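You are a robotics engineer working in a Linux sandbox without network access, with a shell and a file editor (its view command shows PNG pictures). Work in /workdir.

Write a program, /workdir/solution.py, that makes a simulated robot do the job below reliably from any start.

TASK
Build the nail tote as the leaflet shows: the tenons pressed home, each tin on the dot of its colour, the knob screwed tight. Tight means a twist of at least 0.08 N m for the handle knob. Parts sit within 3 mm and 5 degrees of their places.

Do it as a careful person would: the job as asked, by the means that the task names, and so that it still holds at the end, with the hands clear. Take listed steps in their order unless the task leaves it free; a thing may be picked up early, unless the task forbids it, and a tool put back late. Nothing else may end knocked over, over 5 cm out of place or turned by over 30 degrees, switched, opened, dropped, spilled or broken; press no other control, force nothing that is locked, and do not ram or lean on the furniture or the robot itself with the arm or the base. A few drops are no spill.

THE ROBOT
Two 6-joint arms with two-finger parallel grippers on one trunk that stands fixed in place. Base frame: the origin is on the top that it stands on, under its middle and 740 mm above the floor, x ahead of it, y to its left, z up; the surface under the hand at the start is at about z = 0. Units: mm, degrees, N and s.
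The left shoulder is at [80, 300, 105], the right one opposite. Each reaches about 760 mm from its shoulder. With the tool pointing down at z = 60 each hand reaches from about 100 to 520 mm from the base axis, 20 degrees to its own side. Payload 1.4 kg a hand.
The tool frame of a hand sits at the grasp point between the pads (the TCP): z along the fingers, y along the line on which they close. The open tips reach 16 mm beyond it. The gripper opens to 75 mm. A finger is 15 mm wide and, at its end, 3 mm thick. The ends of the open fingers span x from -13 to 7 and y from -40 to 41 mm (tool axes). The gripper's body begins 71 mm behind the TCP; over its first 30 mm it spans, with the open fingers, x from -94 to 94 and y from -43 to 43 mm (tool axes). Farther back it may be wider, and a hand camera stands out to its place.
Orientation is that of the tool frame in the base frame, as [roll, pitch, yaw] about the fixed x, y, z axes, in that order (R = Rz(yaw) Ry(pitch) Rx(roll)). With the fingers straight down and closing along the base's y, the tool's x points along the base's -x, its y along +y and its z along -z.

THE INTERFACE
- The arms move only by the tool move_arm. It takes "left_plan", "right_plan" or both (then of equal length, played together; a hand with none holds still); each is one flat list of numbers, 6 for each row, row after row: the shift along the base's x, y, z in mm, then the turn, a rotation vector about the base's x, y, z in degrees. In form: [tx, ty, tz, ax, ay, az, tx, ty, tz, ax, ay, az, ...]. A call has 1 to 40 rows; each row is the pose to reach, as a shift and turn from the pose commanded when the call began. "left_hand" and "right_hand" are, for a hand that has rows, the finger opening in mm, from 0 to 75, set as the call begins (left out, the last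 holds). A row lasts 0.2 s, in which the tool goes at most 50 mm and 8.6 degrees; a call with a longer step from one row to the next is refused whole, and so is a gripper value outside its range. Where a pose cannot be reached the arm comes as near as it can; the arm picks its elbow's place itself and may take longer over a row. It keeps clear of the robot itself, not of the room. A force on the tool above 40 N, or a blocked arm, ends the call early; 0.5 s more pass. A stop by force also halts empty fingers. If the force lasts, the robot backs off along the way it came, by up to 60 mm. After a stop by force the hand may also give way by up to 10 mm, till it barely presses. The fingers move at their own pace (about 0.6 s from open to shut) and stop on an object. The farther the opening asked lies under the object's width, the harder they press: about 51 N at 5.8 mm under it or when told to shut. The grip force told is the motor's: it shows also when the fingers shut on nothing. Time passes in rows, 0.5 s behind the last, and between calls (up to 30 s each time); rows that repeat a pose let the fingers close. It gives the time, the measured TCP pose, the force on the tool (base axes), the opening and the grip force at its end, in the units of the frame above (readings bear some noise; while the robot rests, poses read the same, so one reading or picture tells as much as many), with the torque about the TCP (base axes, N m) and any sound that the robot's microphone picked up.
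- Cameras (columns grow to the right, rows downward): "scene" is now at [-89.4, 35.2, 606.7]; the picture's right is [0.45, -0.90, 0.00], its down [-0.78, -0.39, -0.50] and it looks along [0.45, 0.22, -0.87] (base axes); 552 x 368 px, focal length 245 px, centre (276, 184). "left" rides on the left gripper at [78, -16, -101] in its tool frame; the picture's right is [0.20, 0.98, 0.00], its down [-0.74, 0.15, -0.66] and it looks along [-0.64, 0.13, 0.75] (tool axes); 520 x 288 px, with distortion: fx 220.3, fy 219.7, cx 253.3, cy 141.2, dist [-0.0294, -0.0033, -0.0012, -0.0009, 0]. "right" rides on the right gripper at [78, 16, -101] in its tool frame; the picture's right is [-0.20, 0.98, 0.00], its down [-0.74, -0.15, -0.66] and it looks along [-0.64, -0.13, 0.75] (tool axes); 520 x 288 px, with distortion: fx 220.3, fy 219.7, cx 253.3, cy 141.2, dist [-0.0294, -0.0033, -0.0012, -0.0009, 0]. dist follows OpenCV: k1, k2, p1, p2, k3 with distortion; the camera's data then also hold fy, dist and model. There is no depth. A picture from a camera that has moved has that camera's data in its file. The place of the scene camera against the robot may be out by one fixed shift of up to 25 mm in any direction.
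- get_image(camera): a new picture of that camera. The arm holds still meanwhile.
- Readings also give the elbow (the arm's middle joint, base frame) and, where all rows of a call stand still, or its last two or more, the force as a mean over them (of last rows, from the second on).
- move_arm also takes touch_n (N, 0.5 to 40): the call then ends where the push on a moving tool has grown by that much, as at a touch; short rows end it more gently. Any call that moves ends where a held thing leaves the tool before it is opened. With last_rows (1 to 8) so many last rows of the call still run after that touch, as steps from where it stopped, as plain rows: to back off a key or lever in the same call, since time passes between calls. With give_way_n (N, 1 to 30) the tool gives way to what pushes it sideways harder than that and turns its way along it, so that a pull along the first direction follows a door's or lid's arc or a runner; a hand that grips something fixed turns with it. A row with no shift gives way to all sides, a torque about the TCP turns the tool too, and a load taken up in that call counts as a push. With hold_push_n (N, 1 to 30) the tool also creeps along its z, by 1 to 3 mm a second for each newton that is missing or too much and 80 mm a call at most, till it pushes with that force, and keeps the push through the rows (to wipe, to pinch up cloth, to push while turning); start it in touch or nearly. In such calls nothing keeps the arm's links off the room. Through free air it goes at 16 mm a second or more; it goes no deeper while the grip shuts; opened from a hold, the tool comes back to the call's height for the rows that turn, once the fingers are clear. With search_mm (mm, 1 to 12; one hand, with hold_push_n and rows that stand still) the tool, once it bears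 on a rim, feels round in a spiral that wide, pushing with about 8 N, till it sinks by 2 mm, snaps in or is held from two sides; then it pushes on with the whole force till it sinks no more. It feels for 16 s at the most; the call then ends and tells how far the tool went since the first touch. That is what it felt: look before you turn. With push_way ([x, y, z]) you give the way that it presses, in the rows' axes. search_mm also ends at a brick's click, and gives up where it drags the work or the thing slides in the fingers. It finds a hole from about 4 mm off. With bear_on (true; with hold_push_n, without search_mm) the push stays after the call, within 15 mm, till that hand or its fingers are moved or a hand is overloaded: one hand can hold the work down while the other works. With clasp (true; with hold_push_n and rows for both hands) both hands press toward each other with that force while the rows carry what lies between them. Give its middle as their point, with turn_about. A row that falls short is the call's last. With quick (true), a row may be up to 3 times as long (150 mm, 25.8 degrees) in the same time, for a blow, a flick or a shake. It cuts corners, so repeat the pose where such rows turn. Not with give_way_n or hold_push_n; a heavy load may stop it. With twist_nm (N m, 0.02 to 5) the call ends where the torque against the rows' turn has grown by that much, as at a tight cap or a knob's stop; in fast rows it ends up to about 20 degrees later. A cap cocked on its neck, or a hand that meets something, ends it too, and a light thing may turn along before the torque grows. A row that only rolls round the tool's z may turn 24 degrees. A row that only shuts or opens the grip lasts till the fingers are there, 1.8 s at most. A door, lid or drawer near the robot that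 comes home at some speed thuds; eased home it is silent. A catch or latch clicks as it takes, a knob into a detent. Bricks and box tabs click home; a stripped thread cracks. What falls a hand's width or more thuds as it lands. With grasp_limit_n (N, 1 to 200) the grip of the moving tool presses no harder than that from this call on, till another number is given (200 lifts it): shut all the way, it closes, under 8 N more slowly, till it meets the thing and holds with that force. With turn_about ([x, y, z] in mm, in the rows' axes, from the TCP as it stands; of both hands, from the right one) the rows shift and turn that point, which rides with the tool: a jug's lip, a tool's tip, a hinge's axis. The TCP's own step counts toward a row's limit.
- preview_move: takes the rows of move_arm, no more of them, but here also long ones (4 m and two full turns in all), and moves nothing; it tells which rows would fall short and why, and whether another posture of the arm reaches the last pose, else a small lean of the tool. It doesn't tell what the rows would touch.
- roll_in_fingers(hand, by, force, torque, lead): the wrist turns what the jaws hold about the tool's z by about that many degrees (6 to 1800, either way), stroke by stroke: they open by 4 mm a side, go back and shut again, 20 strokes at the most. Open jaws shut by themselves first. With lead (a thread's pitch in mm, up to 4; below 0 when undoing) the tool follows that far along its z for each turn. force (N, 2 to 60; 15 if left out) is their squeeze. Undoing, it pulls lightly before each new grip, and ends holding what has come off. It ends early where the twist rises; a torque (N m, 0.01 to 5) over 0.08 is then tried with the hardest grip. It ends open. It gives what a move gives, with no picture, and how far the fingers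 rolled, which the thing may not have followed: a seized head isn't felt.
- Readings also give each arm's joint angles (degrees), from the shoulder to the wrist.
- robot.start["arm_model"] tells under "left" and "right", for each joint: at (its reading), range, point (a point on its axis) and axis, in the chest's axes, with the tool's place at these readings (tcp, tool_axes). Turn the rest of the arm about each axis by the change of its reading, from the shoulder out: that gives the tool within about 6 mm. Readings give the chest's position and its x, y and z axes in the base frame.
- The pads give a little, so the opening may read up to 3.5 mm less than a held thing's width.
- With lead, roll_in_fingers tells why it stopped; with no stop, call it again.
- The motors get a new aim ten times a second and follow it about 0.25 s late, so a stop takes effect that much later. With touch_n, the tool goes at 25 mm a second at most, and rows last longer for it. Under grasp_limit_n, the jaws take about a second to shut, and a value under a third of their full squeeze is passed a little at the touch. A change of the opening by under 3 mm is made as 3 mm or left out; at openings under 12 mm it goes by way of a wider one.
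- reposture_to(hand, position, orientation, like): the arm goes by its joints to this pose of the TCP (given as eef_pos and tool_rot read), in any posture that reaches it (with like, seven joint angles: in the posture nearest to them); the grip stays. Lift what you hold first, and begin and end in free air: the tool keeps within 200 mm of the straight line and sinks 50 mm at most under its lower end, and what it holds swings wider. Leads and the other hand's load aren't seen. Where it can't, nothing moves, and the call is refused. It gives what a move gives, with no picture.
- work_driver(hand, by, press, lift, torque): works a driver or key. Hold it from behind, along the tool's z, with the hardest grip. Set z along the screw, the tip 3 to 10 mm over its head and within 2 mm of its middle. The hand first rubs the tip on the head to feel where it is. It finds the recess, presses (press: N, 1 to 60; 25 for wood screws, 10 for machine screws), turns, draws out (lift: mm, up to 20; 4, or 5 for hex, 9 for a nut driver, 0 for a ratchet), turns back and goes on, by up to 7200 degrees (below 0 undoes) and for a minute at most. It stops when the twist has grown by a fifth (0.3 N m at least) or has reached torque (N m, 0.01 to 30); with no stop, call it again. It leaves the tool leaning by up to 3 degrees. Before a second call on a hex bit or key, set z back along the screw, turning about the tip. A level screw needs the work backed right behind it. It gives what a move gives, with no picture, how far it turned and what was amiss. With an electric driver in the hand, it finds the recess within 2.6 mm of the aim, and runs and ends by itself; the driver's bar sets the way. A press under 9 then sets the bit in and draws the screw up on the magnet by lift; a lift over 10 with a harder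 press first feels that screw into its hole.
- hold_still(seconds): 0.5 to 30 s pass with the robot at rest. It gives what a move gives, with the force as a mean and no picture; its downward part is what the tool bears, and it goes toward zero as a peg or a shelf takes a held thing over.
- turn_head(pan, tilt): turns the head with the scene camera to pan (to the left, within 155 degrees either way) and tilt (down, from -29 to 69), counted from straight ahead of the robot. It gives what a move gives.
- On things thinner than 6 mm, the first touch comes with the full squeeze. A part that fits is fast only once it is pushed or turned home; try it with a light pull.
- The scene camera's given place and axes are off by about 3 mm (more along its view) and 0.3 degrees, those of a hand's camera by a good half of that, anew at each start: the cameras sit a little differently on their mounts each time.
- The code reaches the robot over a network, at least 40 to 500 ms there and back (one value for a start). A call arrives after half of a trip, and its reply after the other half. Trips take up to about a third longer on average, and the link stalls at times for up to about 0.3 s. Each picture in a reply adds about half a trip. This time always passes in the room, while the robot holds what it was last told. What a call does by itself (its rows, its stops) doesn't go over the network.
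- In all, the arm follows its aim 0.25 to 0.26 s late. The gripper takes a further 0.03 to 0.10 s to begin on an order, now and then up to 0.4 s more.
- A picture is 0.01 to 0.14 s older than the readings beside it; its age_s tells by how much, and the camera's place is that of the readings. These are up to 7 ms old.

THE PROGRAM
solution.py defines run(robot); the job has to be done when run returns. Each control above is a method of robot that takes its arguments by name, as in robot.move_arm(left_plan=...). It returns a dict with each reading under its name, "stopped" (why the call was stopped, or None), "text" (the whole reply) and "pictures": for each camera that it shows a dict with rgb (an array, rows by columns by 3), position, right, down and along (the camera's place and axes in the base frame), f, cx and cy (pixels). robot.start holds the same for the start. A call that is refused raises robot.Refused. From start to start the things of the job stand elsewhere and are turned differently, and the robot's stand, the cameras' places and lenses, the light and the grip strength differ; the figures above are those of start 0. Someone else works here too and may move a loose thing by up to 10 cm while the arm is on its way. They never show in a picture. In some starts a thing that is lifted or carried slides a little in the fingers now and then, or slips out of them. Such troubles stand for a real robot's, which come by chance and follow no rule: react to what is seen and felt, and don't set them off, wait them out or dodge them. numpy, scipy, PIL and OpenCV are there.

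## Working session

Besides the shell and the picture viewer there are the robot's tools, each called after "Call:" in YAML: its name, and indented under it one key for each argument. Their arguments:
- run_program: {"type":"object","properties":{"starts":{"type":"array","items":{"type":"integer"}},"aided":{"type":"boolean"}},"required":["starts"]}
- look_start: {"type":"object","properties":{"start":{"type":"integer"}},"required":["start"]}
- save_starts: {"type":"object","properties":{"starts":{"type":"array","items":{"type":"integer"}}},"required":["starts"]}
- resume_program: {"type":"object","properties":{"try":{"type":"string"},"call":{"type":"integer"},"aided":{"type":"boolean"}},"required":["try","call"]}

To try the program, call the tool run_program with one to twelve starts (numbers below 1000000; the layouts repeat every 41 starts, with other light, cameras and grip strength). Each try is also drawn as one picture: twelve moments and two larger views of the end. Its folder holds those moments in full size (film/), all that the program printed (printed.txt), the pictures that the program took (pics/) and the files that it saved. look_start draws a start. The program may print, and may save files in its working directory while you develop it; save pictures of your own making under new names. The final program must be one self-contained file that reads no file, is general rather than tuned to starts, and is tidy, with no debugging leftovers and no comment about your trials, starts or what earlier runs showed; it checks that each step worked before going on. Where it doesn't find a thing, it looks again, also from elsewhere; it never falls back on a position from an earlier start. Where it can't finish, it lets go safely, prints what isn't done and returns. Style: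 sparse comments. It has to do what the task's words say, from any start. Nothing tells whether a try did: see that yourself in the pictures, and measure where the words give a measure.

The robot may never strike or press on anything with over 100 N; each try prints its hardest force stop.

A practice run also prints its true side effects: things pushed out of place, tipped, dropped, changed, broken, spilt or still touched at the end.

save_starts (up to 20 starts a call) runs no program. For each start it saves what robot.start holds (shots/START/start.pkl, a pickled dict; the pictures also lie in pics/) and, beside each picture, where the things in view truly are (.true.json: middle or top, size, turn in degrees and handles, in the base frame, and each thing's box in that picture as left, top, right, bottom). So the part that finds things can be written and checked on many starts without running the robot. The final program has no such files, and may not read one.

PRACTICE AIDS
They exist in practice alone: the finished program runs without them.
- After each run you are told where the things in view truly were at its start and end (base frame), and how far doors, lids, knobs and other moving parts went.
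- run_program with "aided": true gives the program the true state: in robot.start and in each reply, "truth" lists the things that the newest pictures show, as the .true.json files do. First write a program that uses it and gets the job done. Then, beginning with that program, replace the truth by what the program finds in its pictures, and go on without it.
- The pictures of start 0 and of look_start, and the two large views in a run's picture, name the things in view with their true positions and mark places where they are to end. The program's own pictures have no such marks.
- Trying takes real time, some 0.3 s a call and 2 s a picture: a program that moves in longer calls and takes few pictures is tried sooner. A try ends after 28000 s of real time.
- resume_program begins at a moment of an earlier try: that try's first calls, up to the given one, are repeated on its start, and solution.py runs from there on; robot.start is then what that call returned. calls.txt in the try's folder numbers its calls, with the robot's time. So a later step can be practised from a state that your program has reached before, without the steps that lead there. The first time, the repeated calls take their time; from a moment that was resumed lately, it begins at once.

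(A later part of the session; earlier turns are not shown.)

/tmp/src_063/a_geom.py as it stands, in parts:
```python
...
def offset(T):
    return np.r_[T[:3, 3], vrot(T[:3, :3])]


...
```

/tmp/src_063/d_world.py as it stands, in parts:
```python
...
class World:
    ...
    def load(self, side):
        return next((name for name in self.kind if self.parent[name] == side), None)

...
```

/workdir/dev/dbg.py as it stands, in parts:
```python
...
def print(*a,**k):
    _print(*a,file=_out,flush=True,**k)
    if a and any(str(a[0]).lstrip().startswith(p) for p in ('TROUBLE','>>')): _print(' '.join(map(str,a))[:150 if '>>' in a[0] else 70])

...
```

```bash
cd /workdir; cat /tmp/q84_31.txt; grep -v "^  see\|^  grip" runs/064_start84/log.txt | cut -c1-200 | head -70
```

```text
[410.68 291.25  21.79  -0.04  -0.04 -90.17]
696 0.38 share 0.49 [411. 299.  30.] [ 0.02 -1.   -0.02] [0.38 0.31] 14s
698 0.43 share 0.00 [408. 295.  32.] [-0.02 -1.   -0.02] [0.43 0.34] 22s
701 0.39 share 0.00 [419. 307.  11.] [ 0.02 -1.   -0.03] [0.39 0.32] 103s
705 0.37 share 0.30 [420. 308.  11.] [ 0.03 -1.   -0.03] [0.38 0.31] 101s
708 0.37 share 0.33 [423. 310.   8.] [ 0.03 -1.   -0.02] [0.37 0.3 ] 150s
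712 0.35 share 0.00 [413. 292.  22.] [-0.01 -1.    0.01] [0.36 0.33] 170s
716 0.34 share 0.37 [414. 291.  22.] [-0.02 -1.    0.02] [0.34 0.32] 210s
== CK finding the parts call 0 pic 0 t 0.0
== CK floor call 18 pic 23 t 53.1
  aside white right 33.5 [ -1.5   0.   59.5   0.  180.    0. ] [ 220. -120.    0.    0.    0.   45.]
  pick white right [  0.2   0.4 -22.2] [ 1.5 -0.4  1. ] [-0.3  0.6  0.9] 33.5
  put white [-0.4 -1.   0.5 -0.1  0.   0.1]
  aside yellow right 12.4 [ -1.5   0.   59.5   0.  180.    0. ] [ 220. -280.    0.    0.    0.    0.]
  pick yellow right [  1.7  -1.7 -18.5] [-0.9  1.1 -1.1] [-1.4  1.3  0.8] 12.4
  put yellow [-1.4 -1.2  0.4 -0.2  0.3  0. ]
  aside knob right 15.0 [ -1.5   0.   19.    0.  180.    0. ] [  80. -120.    0.    0.    0.   75.]
  pick knob right [ -0.6   0.3 -22.2] [-0.1  0.2  0.4] [-0.1  0.2  0.4] 15.0
  put knob [-3.  -1.7  0.5 -0.3  0.5 -0.3]
  pick floor left [  0.1   0.2 -16.8] [-0.1 -0.3  0.6] [-0.1 -0.3  0.6] 24.4
  make way right
  put floor [ 0.4  2.1  2.6  0.2 -0.1  0.8]
== CK cross 1 call 93 pic 39 t 187.1
  pick cross 1 left [  0.5   2.2 -23.8] [ 0.5 -1.4  1. ] [ 1.1 -1.7  0.8] 12.8
  tenon (1, -1, 1) [ 0.5  3.8  4.4  5.   9.3 10.1] [ 0.4 -6.3  2.4 -1.4 -0.2 -0.3]
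  lift 1.448611623143278
  make way right
  press cross 1 17 1
== CK cross 2 call 152 pic 48 t 276.5
  pick cross 2 left [ -1.    0.3 -22. ] [0.2 1.3 1.3] [ 1.3  0.2 -0.1] 13.0
  tenon (1, -1, 1) [ 0.5  4.4  4.   5.1 10.3 10.9] [-1.2 -4.   2.  -1.1  0.3 -0.2]
  lift 1.3697376473543945
  make way right
  press cross 2 17 1
== CK end 1 call 190 pic 57 t 354.0
  pick end 1 left [  8.6   1.1 -34.8] [ 0.2 -0.1  1.5] [-0.1  0.1 -0.8] 17.9
  tenon (1, 1, 1) [5.2 5.3 6.5 5.9 0.2 3.1] [ 8.4 11.2 10.2  0.9 -1.5  0.5]
  tenon (-1, 1, 1) [ 5.4  6.1  6.8  5.9 11.5 10.6] [-1.1  9.7  1.3  1.4 -0.1 -0.6]
  lift 1.4440405970338397
  press end 1 17 1
== CK end 2 call 249 pic 68 t 460.3
  pick end 2 left [  3.3   3.  -35. ] [-0.5 -1.1  0.6] [-0.5 -1.1  0.6] 12.9
  tenon (1, -1, 1) [0.6 4.2 3.6 4.  9.  9.6] [ 3.6 -1.8  2.5 -0.5 -0.8 -0.6]
  lift 1.750335796202813
  press end 2 27 1
== CK long call 293 pic 77 t 537.8
  hand over long left 10 [-60.   0.  39.   0. 140.   0.] [342.1 103.5 251.9  13.9 -16.5 -21.5] [-55.9   9.4  20.   89.4  11.8  11.8]
  pick long left [ -0.3  -7.9 -19.1] [1.4 1.3 0.5] [0.9 1.5 0.4] 10
  pick long right [ 2.6 27.5  7.7] [ 1.9 -2.2  1.7] [1.8 0.4 2.6] 10
  hand over long right 7.1 [-54.3  10.6  20.   89.4  11.9  11.9] [ 412.1 -135.4  229.1  -81.4   76.8   67.5] [ -60.    0.   39.    0. -173.    0.]
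  pick long left [  1.5 -20.9 -18.5] [-0.4  1.7 -0.1] [ 1.7 -0.2  1.2] 7.1
  notch [-1.   2.4 46.1  0.7 -0.9  0.6] [-2.4  1.1 18.3 -0.   0.3  0.6]
  notch [-0.2 -0.  21.5 -0.2  0.3 -0.6] [-0.3 -0.3 18.4 -0.1  0.3 -0. ]
  notch [ 0.2 -0.7 23.6  0.2 -0.6 -0.3] [ 0.1 -0.6 11.3  0.  -0.1 -0.5]
  lift -0.24997675533044572
== CK side 1 call 387 pic 97 t 717.5
  pick side 1 left [  0.5  -0.5 -19.5] [-0.1 -0.5  2.2] [ 0.2 -0.8  2.6] 12.1
  notch [ 1.2 -2.2 43.3 -0.4 -0.5 -0.6] [-0.6  1.7 -0.4  0.3  0.3  0.4]
  lift 0.3122164458198767
== CK side 2 call 416 pic 105 t 771.3
  pick side 2 left [  0.7  -1.6 -18. ] [0.3 0.4 2.2] [1.5 1.3 2.1] 12.8
  make way right
  notch [-0.8  2.  42.4 -0.1  0.6 -0.2] [-0.6  2.7 19.4  0.1 -0.2  0.5]
  notch [-0.3 -0.  24.9 -0.4 -0.1 -0.4] [-0.6 -0.2 18.4 -0.1 -0.1  0.3]
  notch [-0.2 -0.2 24.5  0.3 -0.   0.2] [ 0.   0.5  0.   0.3 -0.1  0. ]
  lift 0.11247057384828274
== CK white tin call 480 pic 117 t 872.6
  make way left
  tin right 10.7 42.0
  pick white right [  9.    0.6 -21.5] [-1.3  0.4  0. ] [-1.3  0.4  0. ] 10.7
  set [ 0.6 -0.2  1.8  0.3  0.2 -1.1] [-0.7 -0.7]
== CK black tin call 513 pic 126 t 930.8
  tin right 12.2 10.0
  pick black right [  1.2   1.1 -21.2] [ 1.9 -1.4  2. ] [0.1 1.1 0.1] 12.2
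  set [-0.2  0.1  1.6 -0.3 -0.1  2.8] [ 0.4 -0.5]
== CK orange tin call 539 pic 133 t 973.3
  make way right
  tin left 11.8 37.0
```

View /workdir/runs/064_start84/film.png

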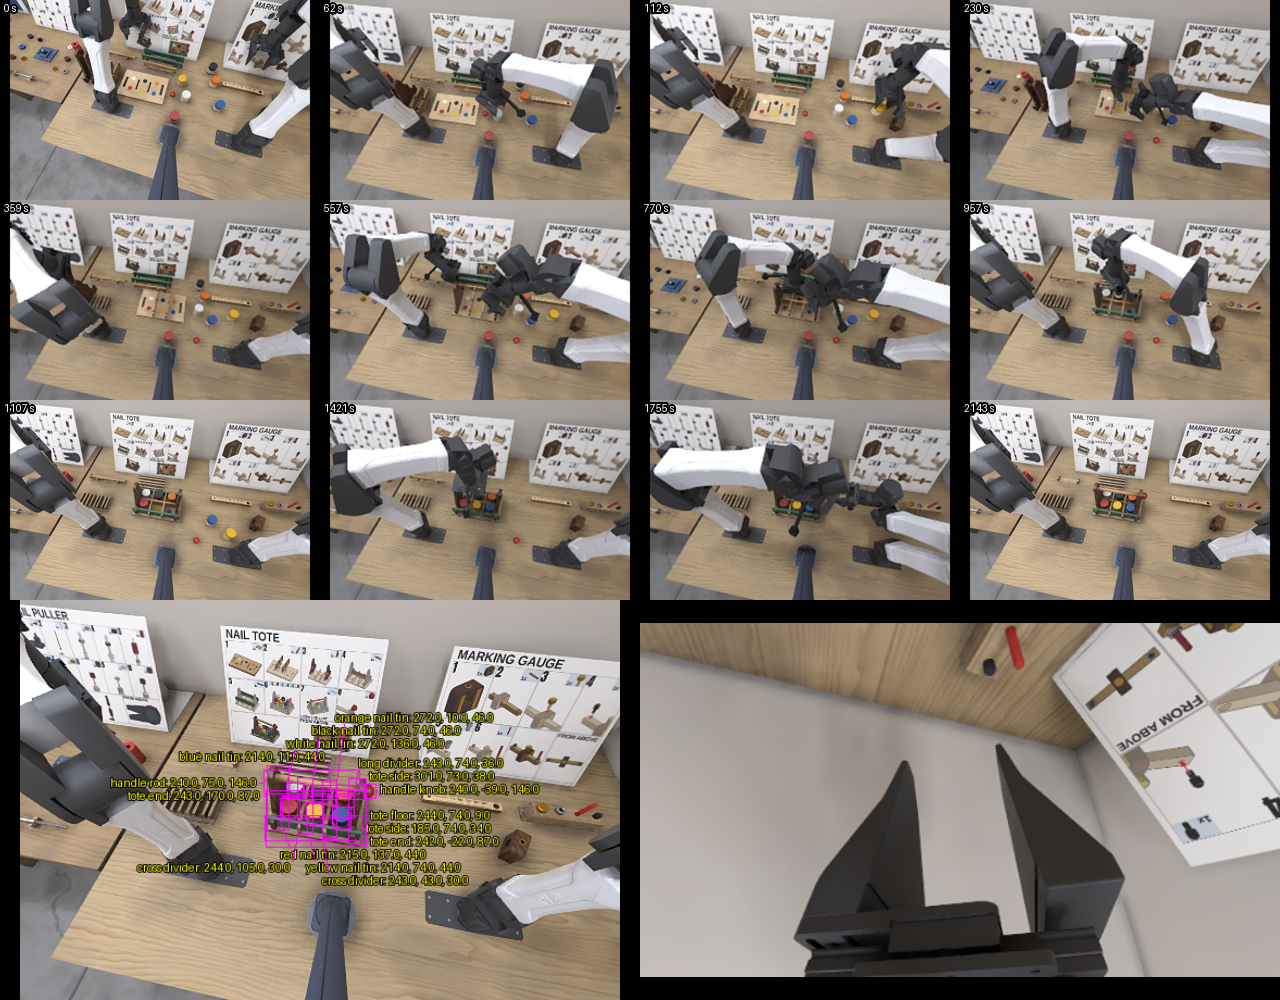

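```bash
cd /workdir; awk '/CK tins on/,0' runs/064_start77/log.txt | cut -c1-170 | head -90
```

```text
== CK tins on their dots call 564 pic 149 t 872.2
  see 150 l floor 0.13 long 0.48 side1 0.42 side2 0.67 cross1 0.30 cross2 0.48 end1 0.44 end2 0.53 rod 0.29 white 0.49 black 0.35 orange 0.36 red 0.41 yellow 0.40 blue 0.
  see 151 l floor 0.38 long 0.67 side1 0.46 side2 0.54 cross1 0.47 cross2 0.45 end1 0.45 end2 0.42 white 0.57 black 0.33 orange 0.38 yellow 0.62 blue 0.30 tote 0.45
  see 152 r floor 0.17 long 0.60 side1 0.58 cross1 0.54 cross2 0.65 end1 0.50 end2 0.67 rod 0.45 white 0.54 black 0.50 orange 0.43 red 0.45 yellow 0.48 blue 0.48 tote 0.5
  see 153 r floor 0.31 long 0.62 side1 0.56 side2 0.74 cross1 0.65 cross2 0.57 end1 0.57 end2 0.63 white 0.43 black 0.50 orange 0.47 red 0.59 yellow 0.47 blue 0.39 tote 0
  tins [-2.2 -2.4] [-0.4  0.2] [ 4.1 -0.8] [-0.4 -1.2] [-0.5  0.4] [1.6 1.5]
  tin right 9.6 52.0
  see 154 r floor 0.39 long 0.78 side1 0.66 side2 0.84 cross1 0.49 end2 0.58 rod 0.33 white 0.34 black 0.26 red 0.40 yellow 0.42 tote 0.51
  see 155 r floor 0.51 long 0.66 side1 0.59 side2 0.69 cross1 0.45 end2 0.62 rod 0.22 white 0.26 black 0.29 red 0.48 yellow 0.43 tote 0.49
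  pick white right [ -4.5   6.  -19.4] [2.9 1.1 2.7] [-1.4 -3.  -0.7] 9.6
  grip right 0 39.6 50.6
  see 156 r floor 0.43 long 0.54 side1 0.61 side2 0.64 cross1 0.41 cross2 0.52 end2 0.45 rod 0.45 white 0.52 black 0.28 red 0.53 yellow 0.33 tote 0.45
  grip right 49.0 49.6 0.0
  see 157 r floor 0.27 long 0.71 side1 0.67 side2 0.80 cross1 0.52 end2 0.56 rod 0.36 white 0.41 black 0.34 red 0.40 yellow 0.41 tote 0.51
  set [ 0.5 -0.1  2.2 -0.4  1.6 -0.4] [ 2.2 -0.1]
  make way right
  tin left 9.6 52.0
  see 158 l floor 0.27 long 0.67 side1 0.50 side2 0.66 cross2 0.41 end1 0.45 black 0.29 orange 0.27 yellow 0.40 blue 0.33 tote 0.41
  see 159 l floor 0.20 long 0.65 side1 0.47 side2 0.64 cross2 0.33 end1 0.50 black 0.26 orange 0.26 yellow 0.41 blue 0.35 tote 0.40
  pick orange left [ -3.1  -6.5 -20.8] [ 0.7 -0.7  2.2] [0.2 0.9 0.6] 9.6
  grip left 0 39.4 51.2
  see 160 l floor 0.12 long 0.57 side1 0.45 side2 0.60 cross2 0.24 end1 0.56 black 0.18 orange 0.30 yellow 0.39 blue 0.42 tote 0.38
  grip left 49.0 49.5 0.0
  see 161 l floor 0.16 long 0.62 side1 0.51 side2 0.64 cross2 0.38 end1 0.50 black 0.30 orange 0.36 yellow 0.43 blue 0.36 tote 0.43
  set [-0.7 -0.6  1.1 -0.6  0.8  0.7] [ 0.8 -0.2]
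  tin left 11.8 57.0
  see 162 l floor 0.16 long 0.64 side1 0.41 side2 0.41 cross1 0.56 cross2 0.41 end1 0.45 white 0.26 black 0.40 orange 0.31 red 0.45 yellow 0.37 blue 0.24 tote 0.41
  TROUBLE the blue is not where it was 162 [('check_tins', 2352), ('place_tin', 2308), ('pick', 2072), ('take', 2038)]
>> LOST blue floor t 950.2 [226.7  24.3  14.   -0.   -0.1 -89.6]
  see 163 s floor 0.66 long 0.54 side1 0.73 side2 0.74 cross1 0.64 cross2 0.64 end1 0.69 end2 0.75 rod 0.44 white 0.65 black 0.67 orange 0.74 red 0.68 yellow 0.69 tote 0.
  see 164 s floor 0.67 long 0.54 side1 0.74 side2 0.73 cross1 0.65 cross2 0.66 end1 0.69 end2 0.76 rod 0.44 white 0.66 black 0.65 orange 0.75 red 0.67 yellow 0.70 tote 0.
  see 165 l floor 0.14 long 0.42 side1 0.43 side2 0.53 cross1 0.43 cross2 0.41 end1 0.44 end2 0.40 white 0.36 black 0.38 orange 0.37 red 0.32 yellow 0.37 tote 0.40
  see 166 l blue 0.37
  hunt blue left 166 0.21 0.37 304.5 [225.2  24.4  13.6   0.    0.  101.2]
  see 167 r floor 0.34 long 0.73 side1 0.61 side2 0.69 cross1 0.53 cross2 0.58 end1 0.43 end2 0.54 rod 0.27 white 0.58 black 0.50 orange 0.34 red 0.44 yellow 0.50 knob 0.
  see 168 r blue 0.57
  hunt blue right 168 0.19 0.57 1.2 [225.8  24.4  14.7  -0.   -0.1 -86.9]
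>> found blue [226.2  24.5  42.4] tilt 0 t 1014
  tin left 9.6 37.0
  see 169 l floor 0.16 long 0.60 side1 0.43 side2 0.47 cross1 0.56 cross2 0.45 end1 0.49 white 0.44 black 0.41 orange 0.32 red 0.57 yellow 0.37 blue 0.32 tote 0.46
  see 170 l floor 0.14 long 0.60 side1 0.46 side2 0.47 cross1 0.55 cross2 0.44 end1 0.53 white 0.43 black 0.44 orange 0.32 red 0.46 yellow 0.39 blue 0.30 tote 0.46
  pick blue left [  3.5  -7.  -21.6] [-0.1  1.3  0.9] [-0.4  0.8 -0.2] 9.6
  grip left 0 39.8 50.4
  see 171 l long 0.54 side1 0.54 side2 0.66 cross1 0.26 cross2 0.47 end1 0.49 black 0.24 orange 0.30 blue 0.49 tote 0.44
  see 172 l floor 0.14 long 0.46 side1 0.43 side2 0.62 cross1 0.70 cross2 0.51 end1 0.42 white 0.50 black 0.35 orange 0.45 yellow 0.18 blue 0.40 tote 0.45
  see 173 l floor 0.15 long 0.64 side1 0.50 side2 0.43 cross1 0.66 cross2 0.44 end1 0.46 white 0.30 black 0.43 orange 0.29 yellow 0.29 blue 0.30 tote 0.44
  see 174 l floor 0.13 long 0.60 side1 0.41 side2 0.45 cross1 0.64 cross2 0.37 end1 0.48 white 0.29 black 0.41 orange 0.35 yellow 0.30 blue 0.28 tote 0.43
  grip left 49.0 48.6 0.0
  see 175 l floor 0.15 long 0.65 side1 0.40 side2 0.44 cross1 0.55 cross2 0.44 end1 0.43 white 0.34 black 0.40 orange 0.29 red 0.51 yellow 0.38 blue 0.28 tote 0.42
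  set [ 0.8 -0.   0.9  0.4 -0.4  0.3] [1.  1.2]
  see 176 l floor 0.11 long 0.44 side1 0.36 side2 0.66 cross1 0.33 cross2 0.48 end1 0.45 end2 0.53 rod 0.27 white 0.37 black 0.27 orange 0.38 red 0.34 yellow 0.27 blue 0.
  see 177 l floor 0.34 long 0.66 side1 0.40 side2 0.53 cross1 0.52 cross2 0.43 end1 0.48 end2 0.42 white 0.51 black 0.31 orange 0.36 yellow 0.24 blue 0.31 tote 0.43
  see 178 r floor 0.17 long 0.55 side1 0.49 side2 0.00 cross1 0.60 cross2 0.66 end1 0.52 end2 0.62 rod 0.43 white 0.46 black 0.46 orange 0.44 red 0.51 yellow 0.33 blue 0.
  see 179 r floor 0.40 long 0.59 side1 0.56 side2 0.74 cross1 0.66 cross2 0.61 end1 0.59 end2 0.65 white 0.43 black 0.43 orange 0.38 red 0.55 yellow 0.29 blue 0.38 tote 0
  tins [ 3.2 -1.2] [-0.6  0.6] [-0.7 -0.6] [-0.3 -1.1] [-1.  -0.2] [0.5 2. ]
  tin right 11.9 52.0
  see 180 r floor 0.43 long 0.71 side1 0.63 side2 0.71 cross1 0.60 cross2 0.50 end2 0.44 rod 0.41 white 0.33 black 0.37 red 0.43 yellow 0.32 blue 0.48 tote 0.48
  see 181 r floor 0.46 long 0.81 side1 0.52 side2 0.64 cross1 0.55 cross2 0.62 end2 0.48 rod 0.15 white 0.33 black 0.33 red 0.37 yellow 0.36 blue 0.42 tote 0.47
  pick white right [ -9.9   2.3 -28.8] [3.5 0.5 2.9] [-0.2 -2.1 -1.5] 11.9
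  grip right 0 39.4 51.3
  see 182 r floor 0.42 long 0.72 side1 0.51 side2 0.54 cross1 0.46 cross2 0.57 end2 0.62 rod 0.17 white 0.49 black 0.31 red 0.65 yellow 0.47 blue 0.14 tote 0.50
  see 183 r floor 0.50 long 0.71 side1 0.50 side2 0.63 cross1 0.55 cross2 0.66 end2 0.58 rod 0.26 white 0.41 black 0.35 red 0.51 yellow 0.45 blue 0.27 tote 0.52
  grip right 49.0 49.3 0.1
  see 184 r floor 0.32 long 0.65 side1 0.51 side2 0.78 cross1 0.60 cross2 0.43 end2 0.46 rod 0.19 white 0.39 black 0.40 red 0.47 yellow 0.36 blue 0.39 tote 0.47
  set [-0.  -0.9  1.5 -1.   0.6  1.7] [0.7 3.5]
  make way right
  tin left 11.6 57.0
  see 185 l floor 0.15 long 0.67 side1 0.36 side2 0.39 cross1 0.55 cross2 0.38 end1 0.47 white 0.35 black 0.42 orange 0.30 red 0.52 yellow 0.40 blue 0.24 tote 0.41
  TROUBLE the blue is not where it was 185 [('check_tins', 2352), ('place_tin', 2308), ('pick', 2072), ('take', 2038)]
>> LOST blue floor t 1109.6 [225.5  26.2  14.   -0.   -0.1 -89.2]
  see 186 s floor 0.67 long 0.57 side1 0.71 side2 0.74 cross1 0.67 cross2 0.68 end1 0.68 end2 0.75 rod 0.43 white 0.67 black 0.65 orange 0.77 red 0.70 yellow 0.56 tote 0.
  see 187 s floor 0.68 long 0.57 side1 0.72 side2 0.75 cross1 0.67 cross2 0.69 end1 0.68 end2 0.76 rod 0.44 white 0.67 black 0.63 orange 0.77 red 0.69 yellow 0.54 tote 0.
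  see 188 l floor 0.14 long 0.42 side1 0.39 side2 0.52 cross1 0.43 cross2 0.38 end1 0.46 end2 0.41 white 0.43 black 0.36 orange 0.43 red 0.34 yellow 0.36 tote 0.40
  see 189 l blue 0.41
  hunt blue left 189 0.23 0.41 306.8 [225.2  27.7  17.3   0.    0.  140.7]
  see 190 r floor 0.33 long 0.75 side1 0.60 side2 0.67 cross1 0.54 cross2 0.58 end1 0.41 end2 0.52 rod 0.28 white 0.59 black 0.48 orange 0.17 red 0.48 yellow 0.49 knob 0.
  see 191 r blue 0.55
  hunt blue right 191 0.19 0.55 3.3 [226.3  26.2  14.7   0.    0.  138.6]
>> found blue [226.6  26.   42. ] tilt 0 t 1171
  tin left 7.6 37.0
  see 192 l floor 0.18 long 0.61 side1 0.49 side2 0.48 cross1 0.55 cross2 0.40 end1 0.48 white 0.44 black 0.43 orange 0.42 red 0.52 yellow 0.43 blue 0.30 tote 0.46
  see 193 l floor 0.14 long 0.62 side1 0.51 side2 0.44 cross1 0.55 cross2 0.44 end1 0.51 white 0.40 black 0.44 orange 0.36 red 0.54 yellow 0.42 blue 0.30 tote 0.47
  pick blue left [  4.6  -6.7 -21.5] [-1.  -0.2  0.6] [-1.  -0.2  0.6] 7.6
  grip left 0 39.8 51.4
  see 194 l long 0.51 side1 0.53 side2 0.67 cross1 0.37 cross2 0.45 end1 0.50 black 0.18 orange 0.31 blue 0.47 tote 0.43
  see 195 l floor 0.18 long 0.48 side1 0.52 side2 0.63 cross1 0.67 cross2 0.53 end1 0.43 white 0.43 black 0.31 orange 0.48 yellow 0.16 blue 0.40 tote 0.46
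  see 196 l floor 0.14 long 0.68 side1 0.41 side2 0.43 cross1 0.59 cross2 0.44 end1 0.47 white 0.30 black 0.46 orange 0.27 yellow 0.31 blue 0.30 tote 0.43
  see 197 l floor 0.17 long 0.66 side1 0.53 side2 0.43 cross1 0.64 cross2 0.43 end1 0.43 white 0.12 black 0.40 orange 0.31 yellow 0.28 blue 0.29 tote 0.43
  grip left 49.0 48.6 0.1
  see 198 l floor 0.21 long 0.62 side1 0.37 side2 0.44 cross1 0.58 cross2 0.42 end1 0.38 white 0.40 black 0.38 orange 0.34 red 0.47 yellow 0.42 blue 0.25 tote 0.41
```

```bash
cd /workdir; grep -v "^  see\|^  grip" runs/064_start84/log.txt | cut -c1-200 | awk '/CK tins on/,0' | head -60; for s in 72 77 81 84 85 87 88 89 90 91 92 94; do echo "== $s $(grep -c '^  see' runs/064_start$s/log.txt)"; awk '/CK tins on/,/CK rod/' runs/064_start$s/log.txt | grep "^  tins\|^  tin \|^  set" | cut -c1-130| sed 's/^  set \[[^]]*\]/   ->/' | tr '\n' '|' | sed 's/|  tins/\n  tins/g'; echo; done
```

```text
== CK tins on their dots call 771 pic 181 t 1415.5
  tins [-2.4 -1.4] [-0.1 -0.5] [0.7 0.2] [-0.1  0. ] [-0.1 -0.4] [0.4 0.6]
  tin right 10.0 52.0
  pick white right [ -3.    6.9 -22.9] [ 0.6 -1.5  2.1] [-0.7 -2.7 -2.7] 10.0
  set [-0.4 -0.5  0.7 -0.1  1.9  0.3] [1.5 0.5]
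  tins [ 0.4 -0.2] [-0.1 -0.6] [0.7 0.1] [-0.1  0.2] [-0.  -0.2] [0.4 0.6]
== CK rod call 811 pic 194 t 1503.6
  pick rod left [ -2.6   1.3 -20.5] [ 1.8 -2.6  1.8] [ 0.3 -0.9  1.3] 12.2
  not slid rod 0.0 198
  not slid rod 0.0 200
  !! preview right hand would fall short: row 7, 8 (row 7: the arm would meet the other arm; short by 8.0 mm and 2.0 degrees; no clear posture reaches the last pose from here; it does with the tool tu
  not slid rod 0.0 202
  wriggle [-1.2 -0.3 -0.3] [ 3.3  0.1 -1.6] [ 5.5  1.  -0.2] [8.5 0.8 0.1] [8.5 0.8 0.1]
  rod [-81.4   0.2 129.8  12.5   0.2   0.5]
  make way right
  pick rod left [  4.8   0.8 -21.9] [-0.2  0.2 -0.6] [-0.2  0.2 -0.6] 18.5
  wriggle [-3.3  0.3 -0.3] [-0.8  0.  -1.7] [ 6.3 -0.3  1.6] [ 6.3 -0.3  1.6]
  rod [ -1.5  -0.2 130.5  12.4   0.4   0.2]
== CK knob call 897 pic 226 t 1705.3
  make way left
  pick knob right [ -2.5   1.3 -23.7] [ 0.5 -0.   0.9] [ 0.5 -0.   0.9] 13.3
  lean [0. 0. 0.] 7.6
  lean [0. 0. 0.] 7.6
  pick rod left [  4.6  -1.5 -19.4] [-0.3 -0.  -0.6] [-0.3 -0.  -0.6] 20.7
  knob 6.9 8.5 9.3 [0.1 0.5 0.2] [ 0.1  3.2 -0.3]
  stroke 0 0.06 False 26.6
  stroke 1 0.03 False 26.8
  stroke 2 0.02 False 26.8
  stroke 3 0.04 False 26.8
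  stroke 4 0.02 False 26.8
  stroke 5 0.01 False 26.8
  stroke 6 0.04 False 26.8
  stroke 7 -0.01 False 26.8
  stroke 8 0.04 False 26.8
  stroke 9 0.01 False 26.8
  stroke 10 0.02 False 26.8
  stroke 11 0.02 False 26.8
  stroke 12 0.06 False 26.8
  stroke 13 0.02 False 26.8
  stroke 14 -0.02 False 26.6
  !! t=2057 stopped in row 14 (right hand): the torque grew by the amount asked; the commanded pose is now the measured one ['stopped in row 14 (right hand): the torque grew by the amount asked; the c
  stroke 15 -0.01 True 26.8
  stroke 16 0.01 False 26.8
  !! t=2091 stopped in row 11 (right hand): the torque grew by the amount asked; the commanded pose is now the measured one ['stopped in row 11 (right hand): the torque grew by the amount asked; the c
  stroke 17 0.03 True 26.8
  !! t=2105 stopped in row 7 (right hand): the torque grew by the amount asked; the commanded pose is now the measured one ['stopped in row 7 (right hand): the torque grew by the amount asked; the com
  stroke 18 -0.05 True 26.2
  !! t=2118 stopped in row 8 (right hand): the torque grew by the amount asked; the commanded pose is now the measured one ['stopped in row 8 (right hand): the torque grew by the amount asked; the com
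  stroke 19 -0.05 True 26.4
== CK done call 1121 pic 253 t 2130.0
>> DONE 2130.0
== 72 216
  tins [-0.2  0.2] [-1.9 -0.4] [ 0.2 -0.5] [-1.3 -0.6] [-0.3 -0.1] [1.1 0.4]|  tin right 12.9 24.999999999999996|   -> [-1.   0.1]
  tins [-0.2  0.3] [-1.6  0.6] [ 0.2 -0.7] [-1.4 -0.6] [-0.3  0.2] [1.1 0.3]|
== 77 351
  tins [-2.2 -2.4] [-0.4  0.2] [ 4.1 -0.8] [-0.4 -1.2] [-0.5  0.4] [1.6 1.5]|  tin right 9.6 52.0|   -> [ 2.2 -0.1]|  tin left 9.6 52.0|   -> [ 0.8 -0.2]|  tin left 11.8 57.0|  tin left 9.6 37.0|   -> [1.  1.2]
  tins [ 3.2 -1.2] [-0.6  0.6] [-0.7 -0.6] [-0.3 -1.1] [-1.  -0.2] [0.5 2. ]|  tin right 11.9 52.0|   -> [0.7 3.5]|  tin left 11.6 57.0|  tin left 7.6 37.0|   -> [-0.5  2.3]
  tins [1.3 3.3] [-0.6  0.5] [-0.7 -0.4] [-0.3 -1.2] [-0.9 -0.2] [-0.6  3. ]|  tin right 11.6 52.0|   -> [1.2 1.2]|  tin left 11.6 57.0|  tin left 11.6 37.0|   -> [1.6 1.3]
  tins [2.2 0.7] [-0.6  0.4] [-0.7 -0.4] [-0.4 -1. ] [-0.8  0.1] [1.3 1.9]|  tin right 12.0 52.0|   -> [1.2 1.1]|  tin left 11.2 57.0|  tin left 7.6 37.0|   -> [2.4 0.6]
  tins [1.7 0.7] [-0.6  0.5] [-0.7 -0.5] [-0.4 -1.1] [-0.8  0.3] [2.1 1.2]|  tin right 11.9 52.0|   -> [-0.7  0.4]|  tin left 11.2 57.0|  tin left 9.6 37.0|   -> [ 2.  -0.1]
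  tins [-0.3 -0.2] [-0.6  0.4] [-0.6 -0.3] [-0.4 -1. ] [-0.8  0.3] [1.7 0.6]|  tin left 11.2 52.0|   -> [0.8 0. ]
  tins [-0.3  0.5] [-0.5 -0. ] [-0.5 -0.5] [-0.6 -0.9] [-0.4  0.9] [0.4 0.7]|
== 81 214
  tins [-0.9 -1.1] [-0.1 -0.3] [ 0.5 -1. ] [-0.3 -0.4] [-0.3 -0.6] [-0.5 -0.4]|
== 84 253
  tins [-2.4 -1.4] [-0.1 -0.5] [0.7 0.2] [-0.1  0. ] [-0.1 -0.4] [0.4 0.6]|  tin right 10.0 52.0|   -> [1.5 0.5]
  tins [ 0.4 -0.2] [-0.1 -0.6] [0.7 0.1] [-0.1  0.2] [-0.  -0.2] [0.4 0.6]|
== 85 239
  tins [-2.7 -4. ] [-1.2 -1.1] [-0.8 -0.3] [-1.1 -0.3] [1.  0.6] [0.3 0.7]|  tin right 8.6 52.0|   -> [ 0.7 -0.9]|  tin right 12.0 24.999999999999996|   -> [-0.2 -1.3]
  tins [-0.8 -1.9] [-0.6 -1.4] [-0.7 -0.3] [-1.2 -0.3] [1.1 0.8] [0.2 0.7]|  tin right 10.6 52.0|   -> [1.2 1.5]
  tins [0.7 0.7] [-0.6 -1.3] [-0.7 -0.2] [-1.2 -0.2] [1.1 0.9] [0.2 0.7]|
== 87 203
  tins [-2.  -1.7] [-0.5  0.1] [ 0.5 -1.1] [-0.  -0.7] [0.4 0.3] [ 0.2 -0.4]|  tin right 10.5 52.0|   -> [ 1.5 -0.2]
  tins [ 0.2 -1.1] [-0.6  0.2] [ 0.4 -1. ] [-0.  -0.6] [0.5 0.4] [ 0.2 -0.3]|
== 88 267
  tins [ 0.4 -0.7] [-0.9 -1.6] [0.4 0.5] [ 0.4 -0.3] [ 0.6 -0.8] [0.2 0.5]|  tin right 12.2 15.0|   -> [ 0.2 -0.1]
  tins [ 0.4 -0.7] [-0.2 -1. ] [0.5 0.6] [ 0.3 -0.3] [ 0.6 -0.7] [0.3 0.6]|
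== 89 224
  tins [-1.7 -1.9] [0.3 0.1] [ 0.2 -1.7] [-2.6 -2.4] [-0.4  0.5] [ 1.1 -0.3]|  tin right 9.8 52.0|   -> [1.7 0.2]|  tin left 10.2 52.0|   -> [ 0. -0.]|  tin left 13.6 24.999999999999996|   -> [ 1.3 -0.3]
  tins [ 0.7 -0.6] [0.3 0.2] [-0.7 -0.6] [ 1.2 -0.5] [-0.1  0.3] [ 1.2 -0.3]|
== 90 260
  tins [-2.1 -0.2] [-1.2 -1.3] [-0.6 -0.2] [-1.8 -1.5] [-0.2 -0.8] [-0.3  0.8]|  tin right 10.9 52.0|   -> [1.1 1.4]|  tin right 12.1 24.999999999999996|   -> [ 0.7 -0.8]|  tin left 13.6 24.999999999999996|   -> [ 0.7 -0.7]
  tins [-0.1  0.3] [ 0.1 -0.9] [-0.5 -0.1] [ 0.5 -0.9] [-0.2 -0.6] [-0.2  0.8]|
== 91 258
  tins [-1.2 -1.2] [-0.5  0.3] [-2.8 -0.1] [-1.9 -0.4] [-0.6 -0.1] [0.5 0.8]|  tin right 10.4 52.0|   -> [1.7 0.9]|  tin left 10.1 52.0|   -> [-0.7  1. ]|  tin left 11.6 24.999999999999996|   -> [-0.2 -0.9]
  tins [3.  0.4] [-0.5  0.4] [-0.6  0.4] [-0.5 -1.1] [-0.5  0.3] [0.5 0.9]|  tin right 11.9 52.0|   -> [-1.8 -0.5]
  tins [-3.3 -1.9] [-0.6  0.4] [-0.6  0.4] [-0.5 -1. ] [-0.5  0.4] [0.6 1. ]|  tin right 9.3 52.0|   -> [1.9 2.4]
  tins [2.7 2.8] [-0.6  0.4] [-0.5  0.4] [-0.4 -1. ] [-0.6  0.3] [0.6 0.9]|  tin right 11.9 52.0|   -> [-1.   0.4]
  tins [-0.1  1. ] [-0.5  0.4] [-0.5  0.5] [-0.5 -1. ] [-0.5  0.4] [0.7 0.9]|
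== 92 226
  tins [ 0.6 -0.3] [0.6 1.7] [ 0.4 -0.8] [-1.1 -0.1] [-1.1  0.8] [ 1.  -0.2]|  tin right 15.3 24.999999999999996|   -> [ 0.7 -0.1]
  tins [ 0.6 -0.2] [ 0.2 -0.3] [ 0.4 -0.7] [-1.   0.1] [-1.1  0.8] [ 1.  -0.1]|
== 94 223
  tins [-0.4 -2. ] [-0.3 -1.2] [-0.4  0.1] [-0.2 -1.4] [ 0.1 -0.4] [0.6 0. ]|  tin right 10.5 52.0|   -> [ 2.4 -0.1]
  tins [ 2.1 -0.9] [-0.4 -1.1] [-0.5  0.2] [-0.2 -1.3] [ 0.  -0.4] [0.6 0. ]|  tin right 11.6 52.0|   -> [1.1 1.4]
  tins [1.4 0.8] [-0.4 -1.1] [-0.5  0.2] [-0.2 -1.3] [ 0.1 -0.2] [0.7 0.1]|
```

```bash
cd /workdir; for s in 72 81 84 85 87 88 89 90 91 92 94; do echo "$s: $(grep '^  knob' runs/064_start$s/log.txt | cut -c7-22| tr '\n' '|') $(grep '^  stroke' runs/064_start$s/log.txt | awk '{printf "%s%s ", $3, ($4=="True"?"*":"")}')"; done; cd dev; cat > q88.py <<'E'
from lib import *
for k in (39,48,77,97,117,150,181,194,205,215,226,232,236,240,244,248,252,253):
    s=pickle.load(open(f'../runs/064_start84/s{k:03d}.pkl','rb'))[0]['value']; print(k,offset(s['floor']).round(1),offset(s['racks']).round(1)[:2])
E
python3 q88.py; grep -n "rails\|plate" src/*.py | head -20; ls ../runs/064_start84 | grep -v "^[so][0-9]"
```

```text
72:  10.2 12.3 20.5 | 6.3 9.6 16.6 [-| 4.6 7.7 7.1 [-1| 0.02 -0.0 0.02 -0.01 0.01 0.02 0.04 0.01 0.06 0.05 0.04 0.01 0.02 -0.0 0.03 0.01 0.02 0.03* -0.06* -0.06* 
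81:  6.2 7.9 9.4 [-1| 0.0 0.03 0.01 0.01 0.03 0.01 0.03 0.04 0.02 0.04 0.02 0.0 0.08 -0.0 0.03 -0.01 0.0 0.02* -0.05* -0.07* 
84:  6.9 8.5 9.3 [0.| 0.06 0.03 0.02 0.04 0.02 0.01 0.04 -0.01 0.04 0.01 0.02 0.02 0.06 0.02 -0.02 -0.01* 0.01 0.03* -0.05* -0.05* 
85:  6.8 9.4 9.2 [-0| 0.03 0.02 0.0 0.04 0.04 0.03 -0.02 0.01 0.06 0.0 0.01 0.04 -0.01 0.01 -0.0 0.04 0.26 0.01* -0.07* 
87:  6.0 7.3 7.8 [ 1| 0.01 0.11 0.05 0.0 0.03 0.06 0.05 0.03 0.02 -0.02 0.0 0.03 0.02 0.08 0.06 0.02 0.02 0.04* -0.07* -0.06* 
88:  5.7 7.5 7.5 [0.| 0.01 -0.01 0.07 0.0 -0.02 0.03 0.03 0.0 0.03 0.05 -0.02 0.02 0.03 0.0 -0.01 0.03 0.27 -0.07* -0.04* 
89:  7.3 8.7 8.3 [-1| 0.02 0.03 0.02 0.03 0.02 -0.01 0.01 0.05 -0.01 0.01 0.01 0.01 -0.0 0.02 0.05 0.01 0.01 0.08* -0.1* -0.05* 
90:  6.2 8.5 8.1 [-0| 0.03 0.03 0.03 0.06 0.01 0.01 0.03 0.02 -0.02 0.01 0.04 0.06 0.02 0.0 0.02 0.03 0.06 -0.02* -0.03* -0.08* 
91:  5.0 7.7 7.4 [-0| 0.01 -0.01 -0.0 0.01 -0.02 0.05 -0.01 -0.0 0.0 0.01 0.03* 0.0* -0.0* 
92:  8.1 14.8 22.1 [| 5.1 6.9 7.0 [-1| 0.08 0.02 0.03 0.01 0.01 0.01 0.04 0.04 -0.0 0.04 0.01 0.03 0.0 0.04 0.02 0.06 -0.01* -0.02* -0.09* 
94:  7.4 9.4 8.9 [-0| 0.0 0.02* 0.04 0.04 0.03 -0.01 0.04 0.01 0.03 0.03 0.03 0.0 0.03 0.06 0.06 0.01 0.05 0.33 -0.06* -0.09* 
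39 [227.1  69.6  14.    0.    0.  -89.2] [315.4 142.7]
48 [229.3  64.2  14.8   1.   -0.8 -90.1] [317.6 142.6]
77 [228.7  79.4  14.9   1.   -0.9 -90.8] [318.5 142.7]
97 [228.6  79.8  14.9   1.   -0.9 -90.8] [318.4 142.8]
117 [229.7  80.9  14.9   1.   -0.9 -90.7] [318.4 142.8]
150 [231.1  77.8  15.1   1.   -1.  -91.8] [318.7 142.7]
181 [229.   79.3  15.    1.   -0.9 -91.2] [318.5 142.7]
194 [227.   80.5  15.    1.   -1.  -90.3] [318.5 142.6]
205 [227.5  78.9  15.    1.   -1.  -90.6] [318.5 142.6]
215 [229.3  80.3  15.1   1.   -1.  -90.9] [318.5 142.6]
226 [229.   79.1  15.1   1.   -1.  -90.9] [318.5 142.6]
232 [226.9  79.8  15.    1.   -1.  -91. ] [318.6 142.6]
236 [227.4  79.6  15.    1.   -1.  -91. ] [318.6 142.6]
240 [227.3  79.4  15.    1.   -1.  -91. ] [318.6 142.6]
244 [227.2  77.5  15.    1.   -1.  -91. ] [318.6 142.6]
248 [226.7  77.2  15.    1.   -1.  -90.9] [318.6 142.6]
252 [226.4  76.7  15.    1.   -1.  -91. ] [318.6 142.6]
253 [226.4  77.2  15.    1.   -1.  -91. ] [318.6 142.6]
src/b_shapes.py:119:def rails(length, height, slots):
src/b_shapes.py:120:    """Pairs of rails along y on a plate, for slots given as (x, width)."""
src/b_shapes.py:166:FIXTURES = [("rails", rails(148, 18, [(0, 9), (40, 9), (80, 9)]), np.eye(4)),
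src/b_shapes.py:167:            ("rails", rails(72, 21.5, [(207, 9), (249, 9), (291, 13), (333, 13)]), pose(Rz(90), [-125, 0, 0])),
src/b_shapes.py:168:            ("plate", block(122, 160, 0, 4), shift(40, 0, 0)), ("plate", block(88, 168, 0, 4), shift(-125, 271, 0)),
src/f_rig.py:32:    """One arm's readings and its command. The joints stick: each trails its command by a band that grows with load."""
src/g_find.py:188:        for _, solid, T in [entry for entry in solids if entry[0] in (*known, "rails", "plate")]:
calls.txt
ck_blacktin.pkl
ck_bluetin.pkl
ck_cross1.pkl
ck_cross2.pkl
ck_done.pkl
ck_end1.pkl
ck_end2.pkl
ck_findingtheparts.pkl
ck_floor.pkl
ck_knob.pkl
ck_long.pkl
ck_orangetin.pkl
ck_redtin.pkl
ck_rod.pkl
ck_side1.pkl
ck_side2.pkl
ck_tinsontheirdots.pkl
ck_whitetin.pkl
ck_yellowtin.pkl
film
film.png
fric.pkl
log.txt
pics
printed.txt
solution.py
```

```bash
cd /workdir; cat > dev/q89.py <<'E'
import glob,re
for f in sorted(glob.glob('runs/0[56][0-9]_*/log.txt')):
    out=[];row=None
    for l in open(f):
        m=re.search(r'stopped in row (\d+) \(right hand\): the torque',l)
        if m: row=m.group(1)
        if l.startswith('  stroke'):
            p=l.split(); 
            if p[3]=='True' or float(p[2])>.1: out.append('%s:%s%s'%(p[1],p[2],'*r'+row if p[3]=='True' else ''))
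            row=None
    if out: print(f[5:-8],*out)
E
python3 dev/q89.py; awk '/CK knob/,0' runs/064_start91/log.txt | grep -v "^  grip"| cut -c1-330
```

```text
053_start17 16:0.12 17:-0.04*r7 18:-0.1*r7 19:-0.06*r8
054_start43 10:-0.01*r13 11:0.02*r11 17:-0.05*r20 18:-0.07*r8 19:-0.09*r7
054_start44 15:0.01*r13 18:-0.02*r14 19:-0.08*r10 20:-0.1*r7
054_start45 5:-0.02*r17 6:-0.03*r13 17:0.06*r16 18:-0.1*r10 19:-0.08*r8
054_start47 17:0.02*r10 18:-0.09*r7 19:0.0*r10
054_start55 16:0.12 17:-0.09*r7 18:-0.11*r7 19:-0.09*r7
054_start57 16:0.13 17:-0.03*r8 18:-0.05*r6
054_start61 5:-0.02*r14 18:-0.05*r8 19:-0.08*r6 20:-0.12*r7
055_start41 1:-0.01*r12 17:-0.07*r12 18:-0.07*r7 19:-0.12*r7
055_start42 17:-0.08*r12 18:-0.06*r9 19:-0.06*r6
055_start46 16:0.13 17:0.04*r7 18:-0.07*r7 19:-0.05*r7
055_start49 1:0.0*r10 10:-0.01*r7 18:0.01*r9 19:-0.09*r13 20:-0.06*r7
055_start50 16:0.15 17:-0.05*r8 18:-0.09*r7
055_start51 9:0.02*r14 18:-0.05*r10 19:-0.1*r10 20:-0.07*r9
055_start53 16:0.31 17:-0.07*r7 18:-0.01*r8
055_start58 16:0.16 17:-0.08*r7 18:-0.08*r7
055_start59 16:0.14 17:-0.09*r7 18:-0.09*r12
055_start62 16:0.14 17:0.06*r8 18:-0.08*r6
055_start63 16:0.22 17:-0.1*r7 18:-0.06*r6
060_start101 17:0.24 18:-0.09*r7 19:-0.11*r7
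060_start64 16:0.19 17:-0.07*r11 18:0.04*r10
060_start65 16:0.14 17:-0.04*r7 18:-0.09*r7
060_start67 17:0.02*r18 18:-0.02*r6 19:-0.07*r7
060_start68 16:-0.04*r20 17:0.13 18:-0.11*r7
060_start69 2:-0.01*r11 17:-0.05*r18 18:-0.11*r7 19:-0.09*r8
060_start86 17:-0.05*r17 18:-0.09*r7 19:-0.08*r7
060_start93 10:-0.02*r15 17:0.05*r13 18:-0.05*r6 19:-0.12*r6
060_start95 16:0.1*r26 17:-0.08*r7 18:-0.12*r7
061_start271 17:-0.09*r24 18:-0.08*r7 19:-0.03*r8
061_start302 6:-0.04*r12 9:-0.03*r17 12:-0.03*r14 18:-0.04*r19 19:-0.12*r7 20:-0.04*r9
061_start70 17:0.3 18:-0.08*r6 19:-0.08*r10
061_start82 17:0.24 18:-0.07*r7 19:-0.06*r7
061_start83 17:-0.06*r8 18:-0.08*r7 19:-0.05*r7
064_start72 17:0.03*r16 18:-0.06*r6 19:-0.06*r8
064_start81 17:0.02*r17 18:-0.05*r9 19:-0.07*r7
064_start84 15:-0.01*r14 17:0.03*r11 18:-0.05*r7 19:-0.05*r8
064_start85 16:0.26 17:0.01*r7 18:-0.07*r7
064_start87 1:0.11 17:0.04*r23 18:-0.07*r6 19:-0.06*r7
064_start88 16:0.27 17:-0.07*r7 18:-0.04*r8
064_start89 17:0.08*r21 18:-0.1*r7 19:-0.05*r21
064_start90 17:-0.02*r8 18:-0.03*r6 19:-0.08*r7
064_start91 10:0.03*r26 11:0.0*r17 12:-0.0*r25
064_start92 16:-0.01*r14 17:-0.02*r11 18:-0.09*r20
064_start94 1:0.02*r13 17:0.33 18:-0.06*r6 19:-0.09*r6
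== CK knob call 824 pic 235 t 1375.1
  make way left
  see 236 r floor 0.17 side1 0.70 cross2 0.50 end1 0.50 orange 0.18 knob 0.60 tote 0.46
  see 237 r floor 0.10 side1 0.66 cross2 0.44 end1 0.48 orange 0.07 knob 0.50 tote 0.42
  pick knob right [ -0.5   0.1 -21.7] [1.3 1.  2.6] [-0.6 -0.1  0. ] 16.1
  see 238 r floor 0.17 side1 0.68 cross2 0.53 end1 0.49 orange 0.21 knob 0.75 tote 0.44
  lean [0. 0. 0.] 8.0
  see 239 r floor 0.49 long 0.43 side2 0.64 cross1 0.68 cross2 0.55 end1 0.37 end2 0.55 rod 0.45 white 0.29 red 0.44 yellow 0.42 blue 0.45 knob 0.58 tote 0.48
  see 240 r floor 0.41 side1 0.50 end1 0.51 end2 0.33 rod 0.35 knob 0.60 tote 0.46
  see 241 r end1 0.74 knob 0.27
  lean [0. 0. 0.] 7.9
  see 242 l side1 0.60 cross1 0.53 cross2 0.64 end1 0.56 end2 0.62 rod 0.66 white 0.78 black 0.57 orange 0.61 tote 0.62
  see 243 r end1 0.72 rod 0.03 knob 0.21
  see 244 l floor 0.47 long 0.43 side1 0.61 side2 0.67 cross1 0.60 cross2 0.56 end1 0.68 end2 0.39 rod 0.65 orange 0.64 red 0.54 yellow 0.62 blue 0.58 tote 0.58
  see 245 l floor 0.53 long 0.27 side1 0.44 side2 0.66 cross1 0.55 cross2 0.52 end1 0.62 end2 0.42 rod 0.59 orange 0.54 red 0.55 yellow 0.60 blue 0.52 tote 0.54
  pick rod left [  4.4  -3.5 -21.8] [-0.6 -1.2  1.1] [-1.1 -0.4  2.9] 16.0
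  see 246 l floor 0.61 side1 0.64 side2 0.68 cross1 0.56 cross2 0.42 end1 0.55 end2 0.50 rod 0.61 red 0.54 yellow 0.66 blue 0.65 tote 0.58
  see 247 r end1 0.96
  see 248 r end1 0.85
  knob 5.0 7.7 7.4 [-0.8  2.2 -0.4] [ 0.4  3.7 -0.6]
  see 249 r end1 0.94
  see 250 l floor 0.58 long 0.73 side1 0.72 side2 0.68 cross1 0.59 cross2 0.44 end1 0.58 end2 0.53 rod 0.68 red 0.63 yellow 0.63 blue 0.49 tote 0.58
  stroke 0 0.01 False 26.7
  stroke 1 -0.01 False 26.7
  stroke 2 -0.0 False 26.7
  see 251 r end1 0.95
  see 252 l floor 0.59 side1 0.68 side2 0.69 cross1 0.67 cross2 0.47 end1 0.59 end2 0.52 rod 0.65 red 0.61 yellow 0.64 blue 0.63 tote 0.60
  stroke 3 0.01 False 26.7
  stroke 4 -0.02 False 26.7
  stroke 5 0.05 False 26.7
  see 253 r end1 0.95
  see 254 l floor 0.58 side1 0.64 side2 0.64 cross1 0.58 cross2 0.48 end1 0.60 end2 0.49 rod 0.53 red 0.58 yellow 0.64 blue 0.67 tote 0.58
  stroke 6 -0.01 False 26.7
  stroke 7 -0.0 False 26.7
  stroke 8 0.0 False 26.7
  see 255 r end1 0.96
  see 256 l floor 0.61 side1 0.70 side2 0.69 cross1 0.62 cross2 0.49 end1 0.62 end2 0.50 rod 0.58 red 0.58 yellow 0.67 blue 0.65 tote 0.60
  stroke 9 0.01 False 26.7
  !! t=1601 stopped in row 26 (right hand): the torque grew by the amount asked; the commanded pose is now the measured one ['stopped in row 26 (right hand): the torque grew by the amount asked; the commanded pose is now the measured one']
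  stroke 10 0.03 True 26.7
  !! t=1616 stopped in row 17 (right hand): the torque grew by the amount asked; the commanded pose is now the measured one ['stopped in row 17 (right hand): the torque grew by the amount asked; the commanded pose is now the measured one']
  stroke 11 0.0 True 27.0
  see 257 r end1 0.95
  see 258 l floor 0.61 side1 0.68 side2 0.67 cross1 0.57 cross2 0.46 end1 0.64 end2 0.50 rod 0.60 red 0.57 yellow 0.64 blue 0.67 tote 0.59
  !! t=1635 stopped in row 25 (right hand): the torque grew by the amount asked; the commanded pose is now the measured one ['stopped in row 25 (right hand): the torque grew by the amount asked; the commanded pose is now the measured one']
  stroke 12 -0.0 True 26.7
== CK done call 948 pic 258 t 1644.9
>> DONE 1644.9
```

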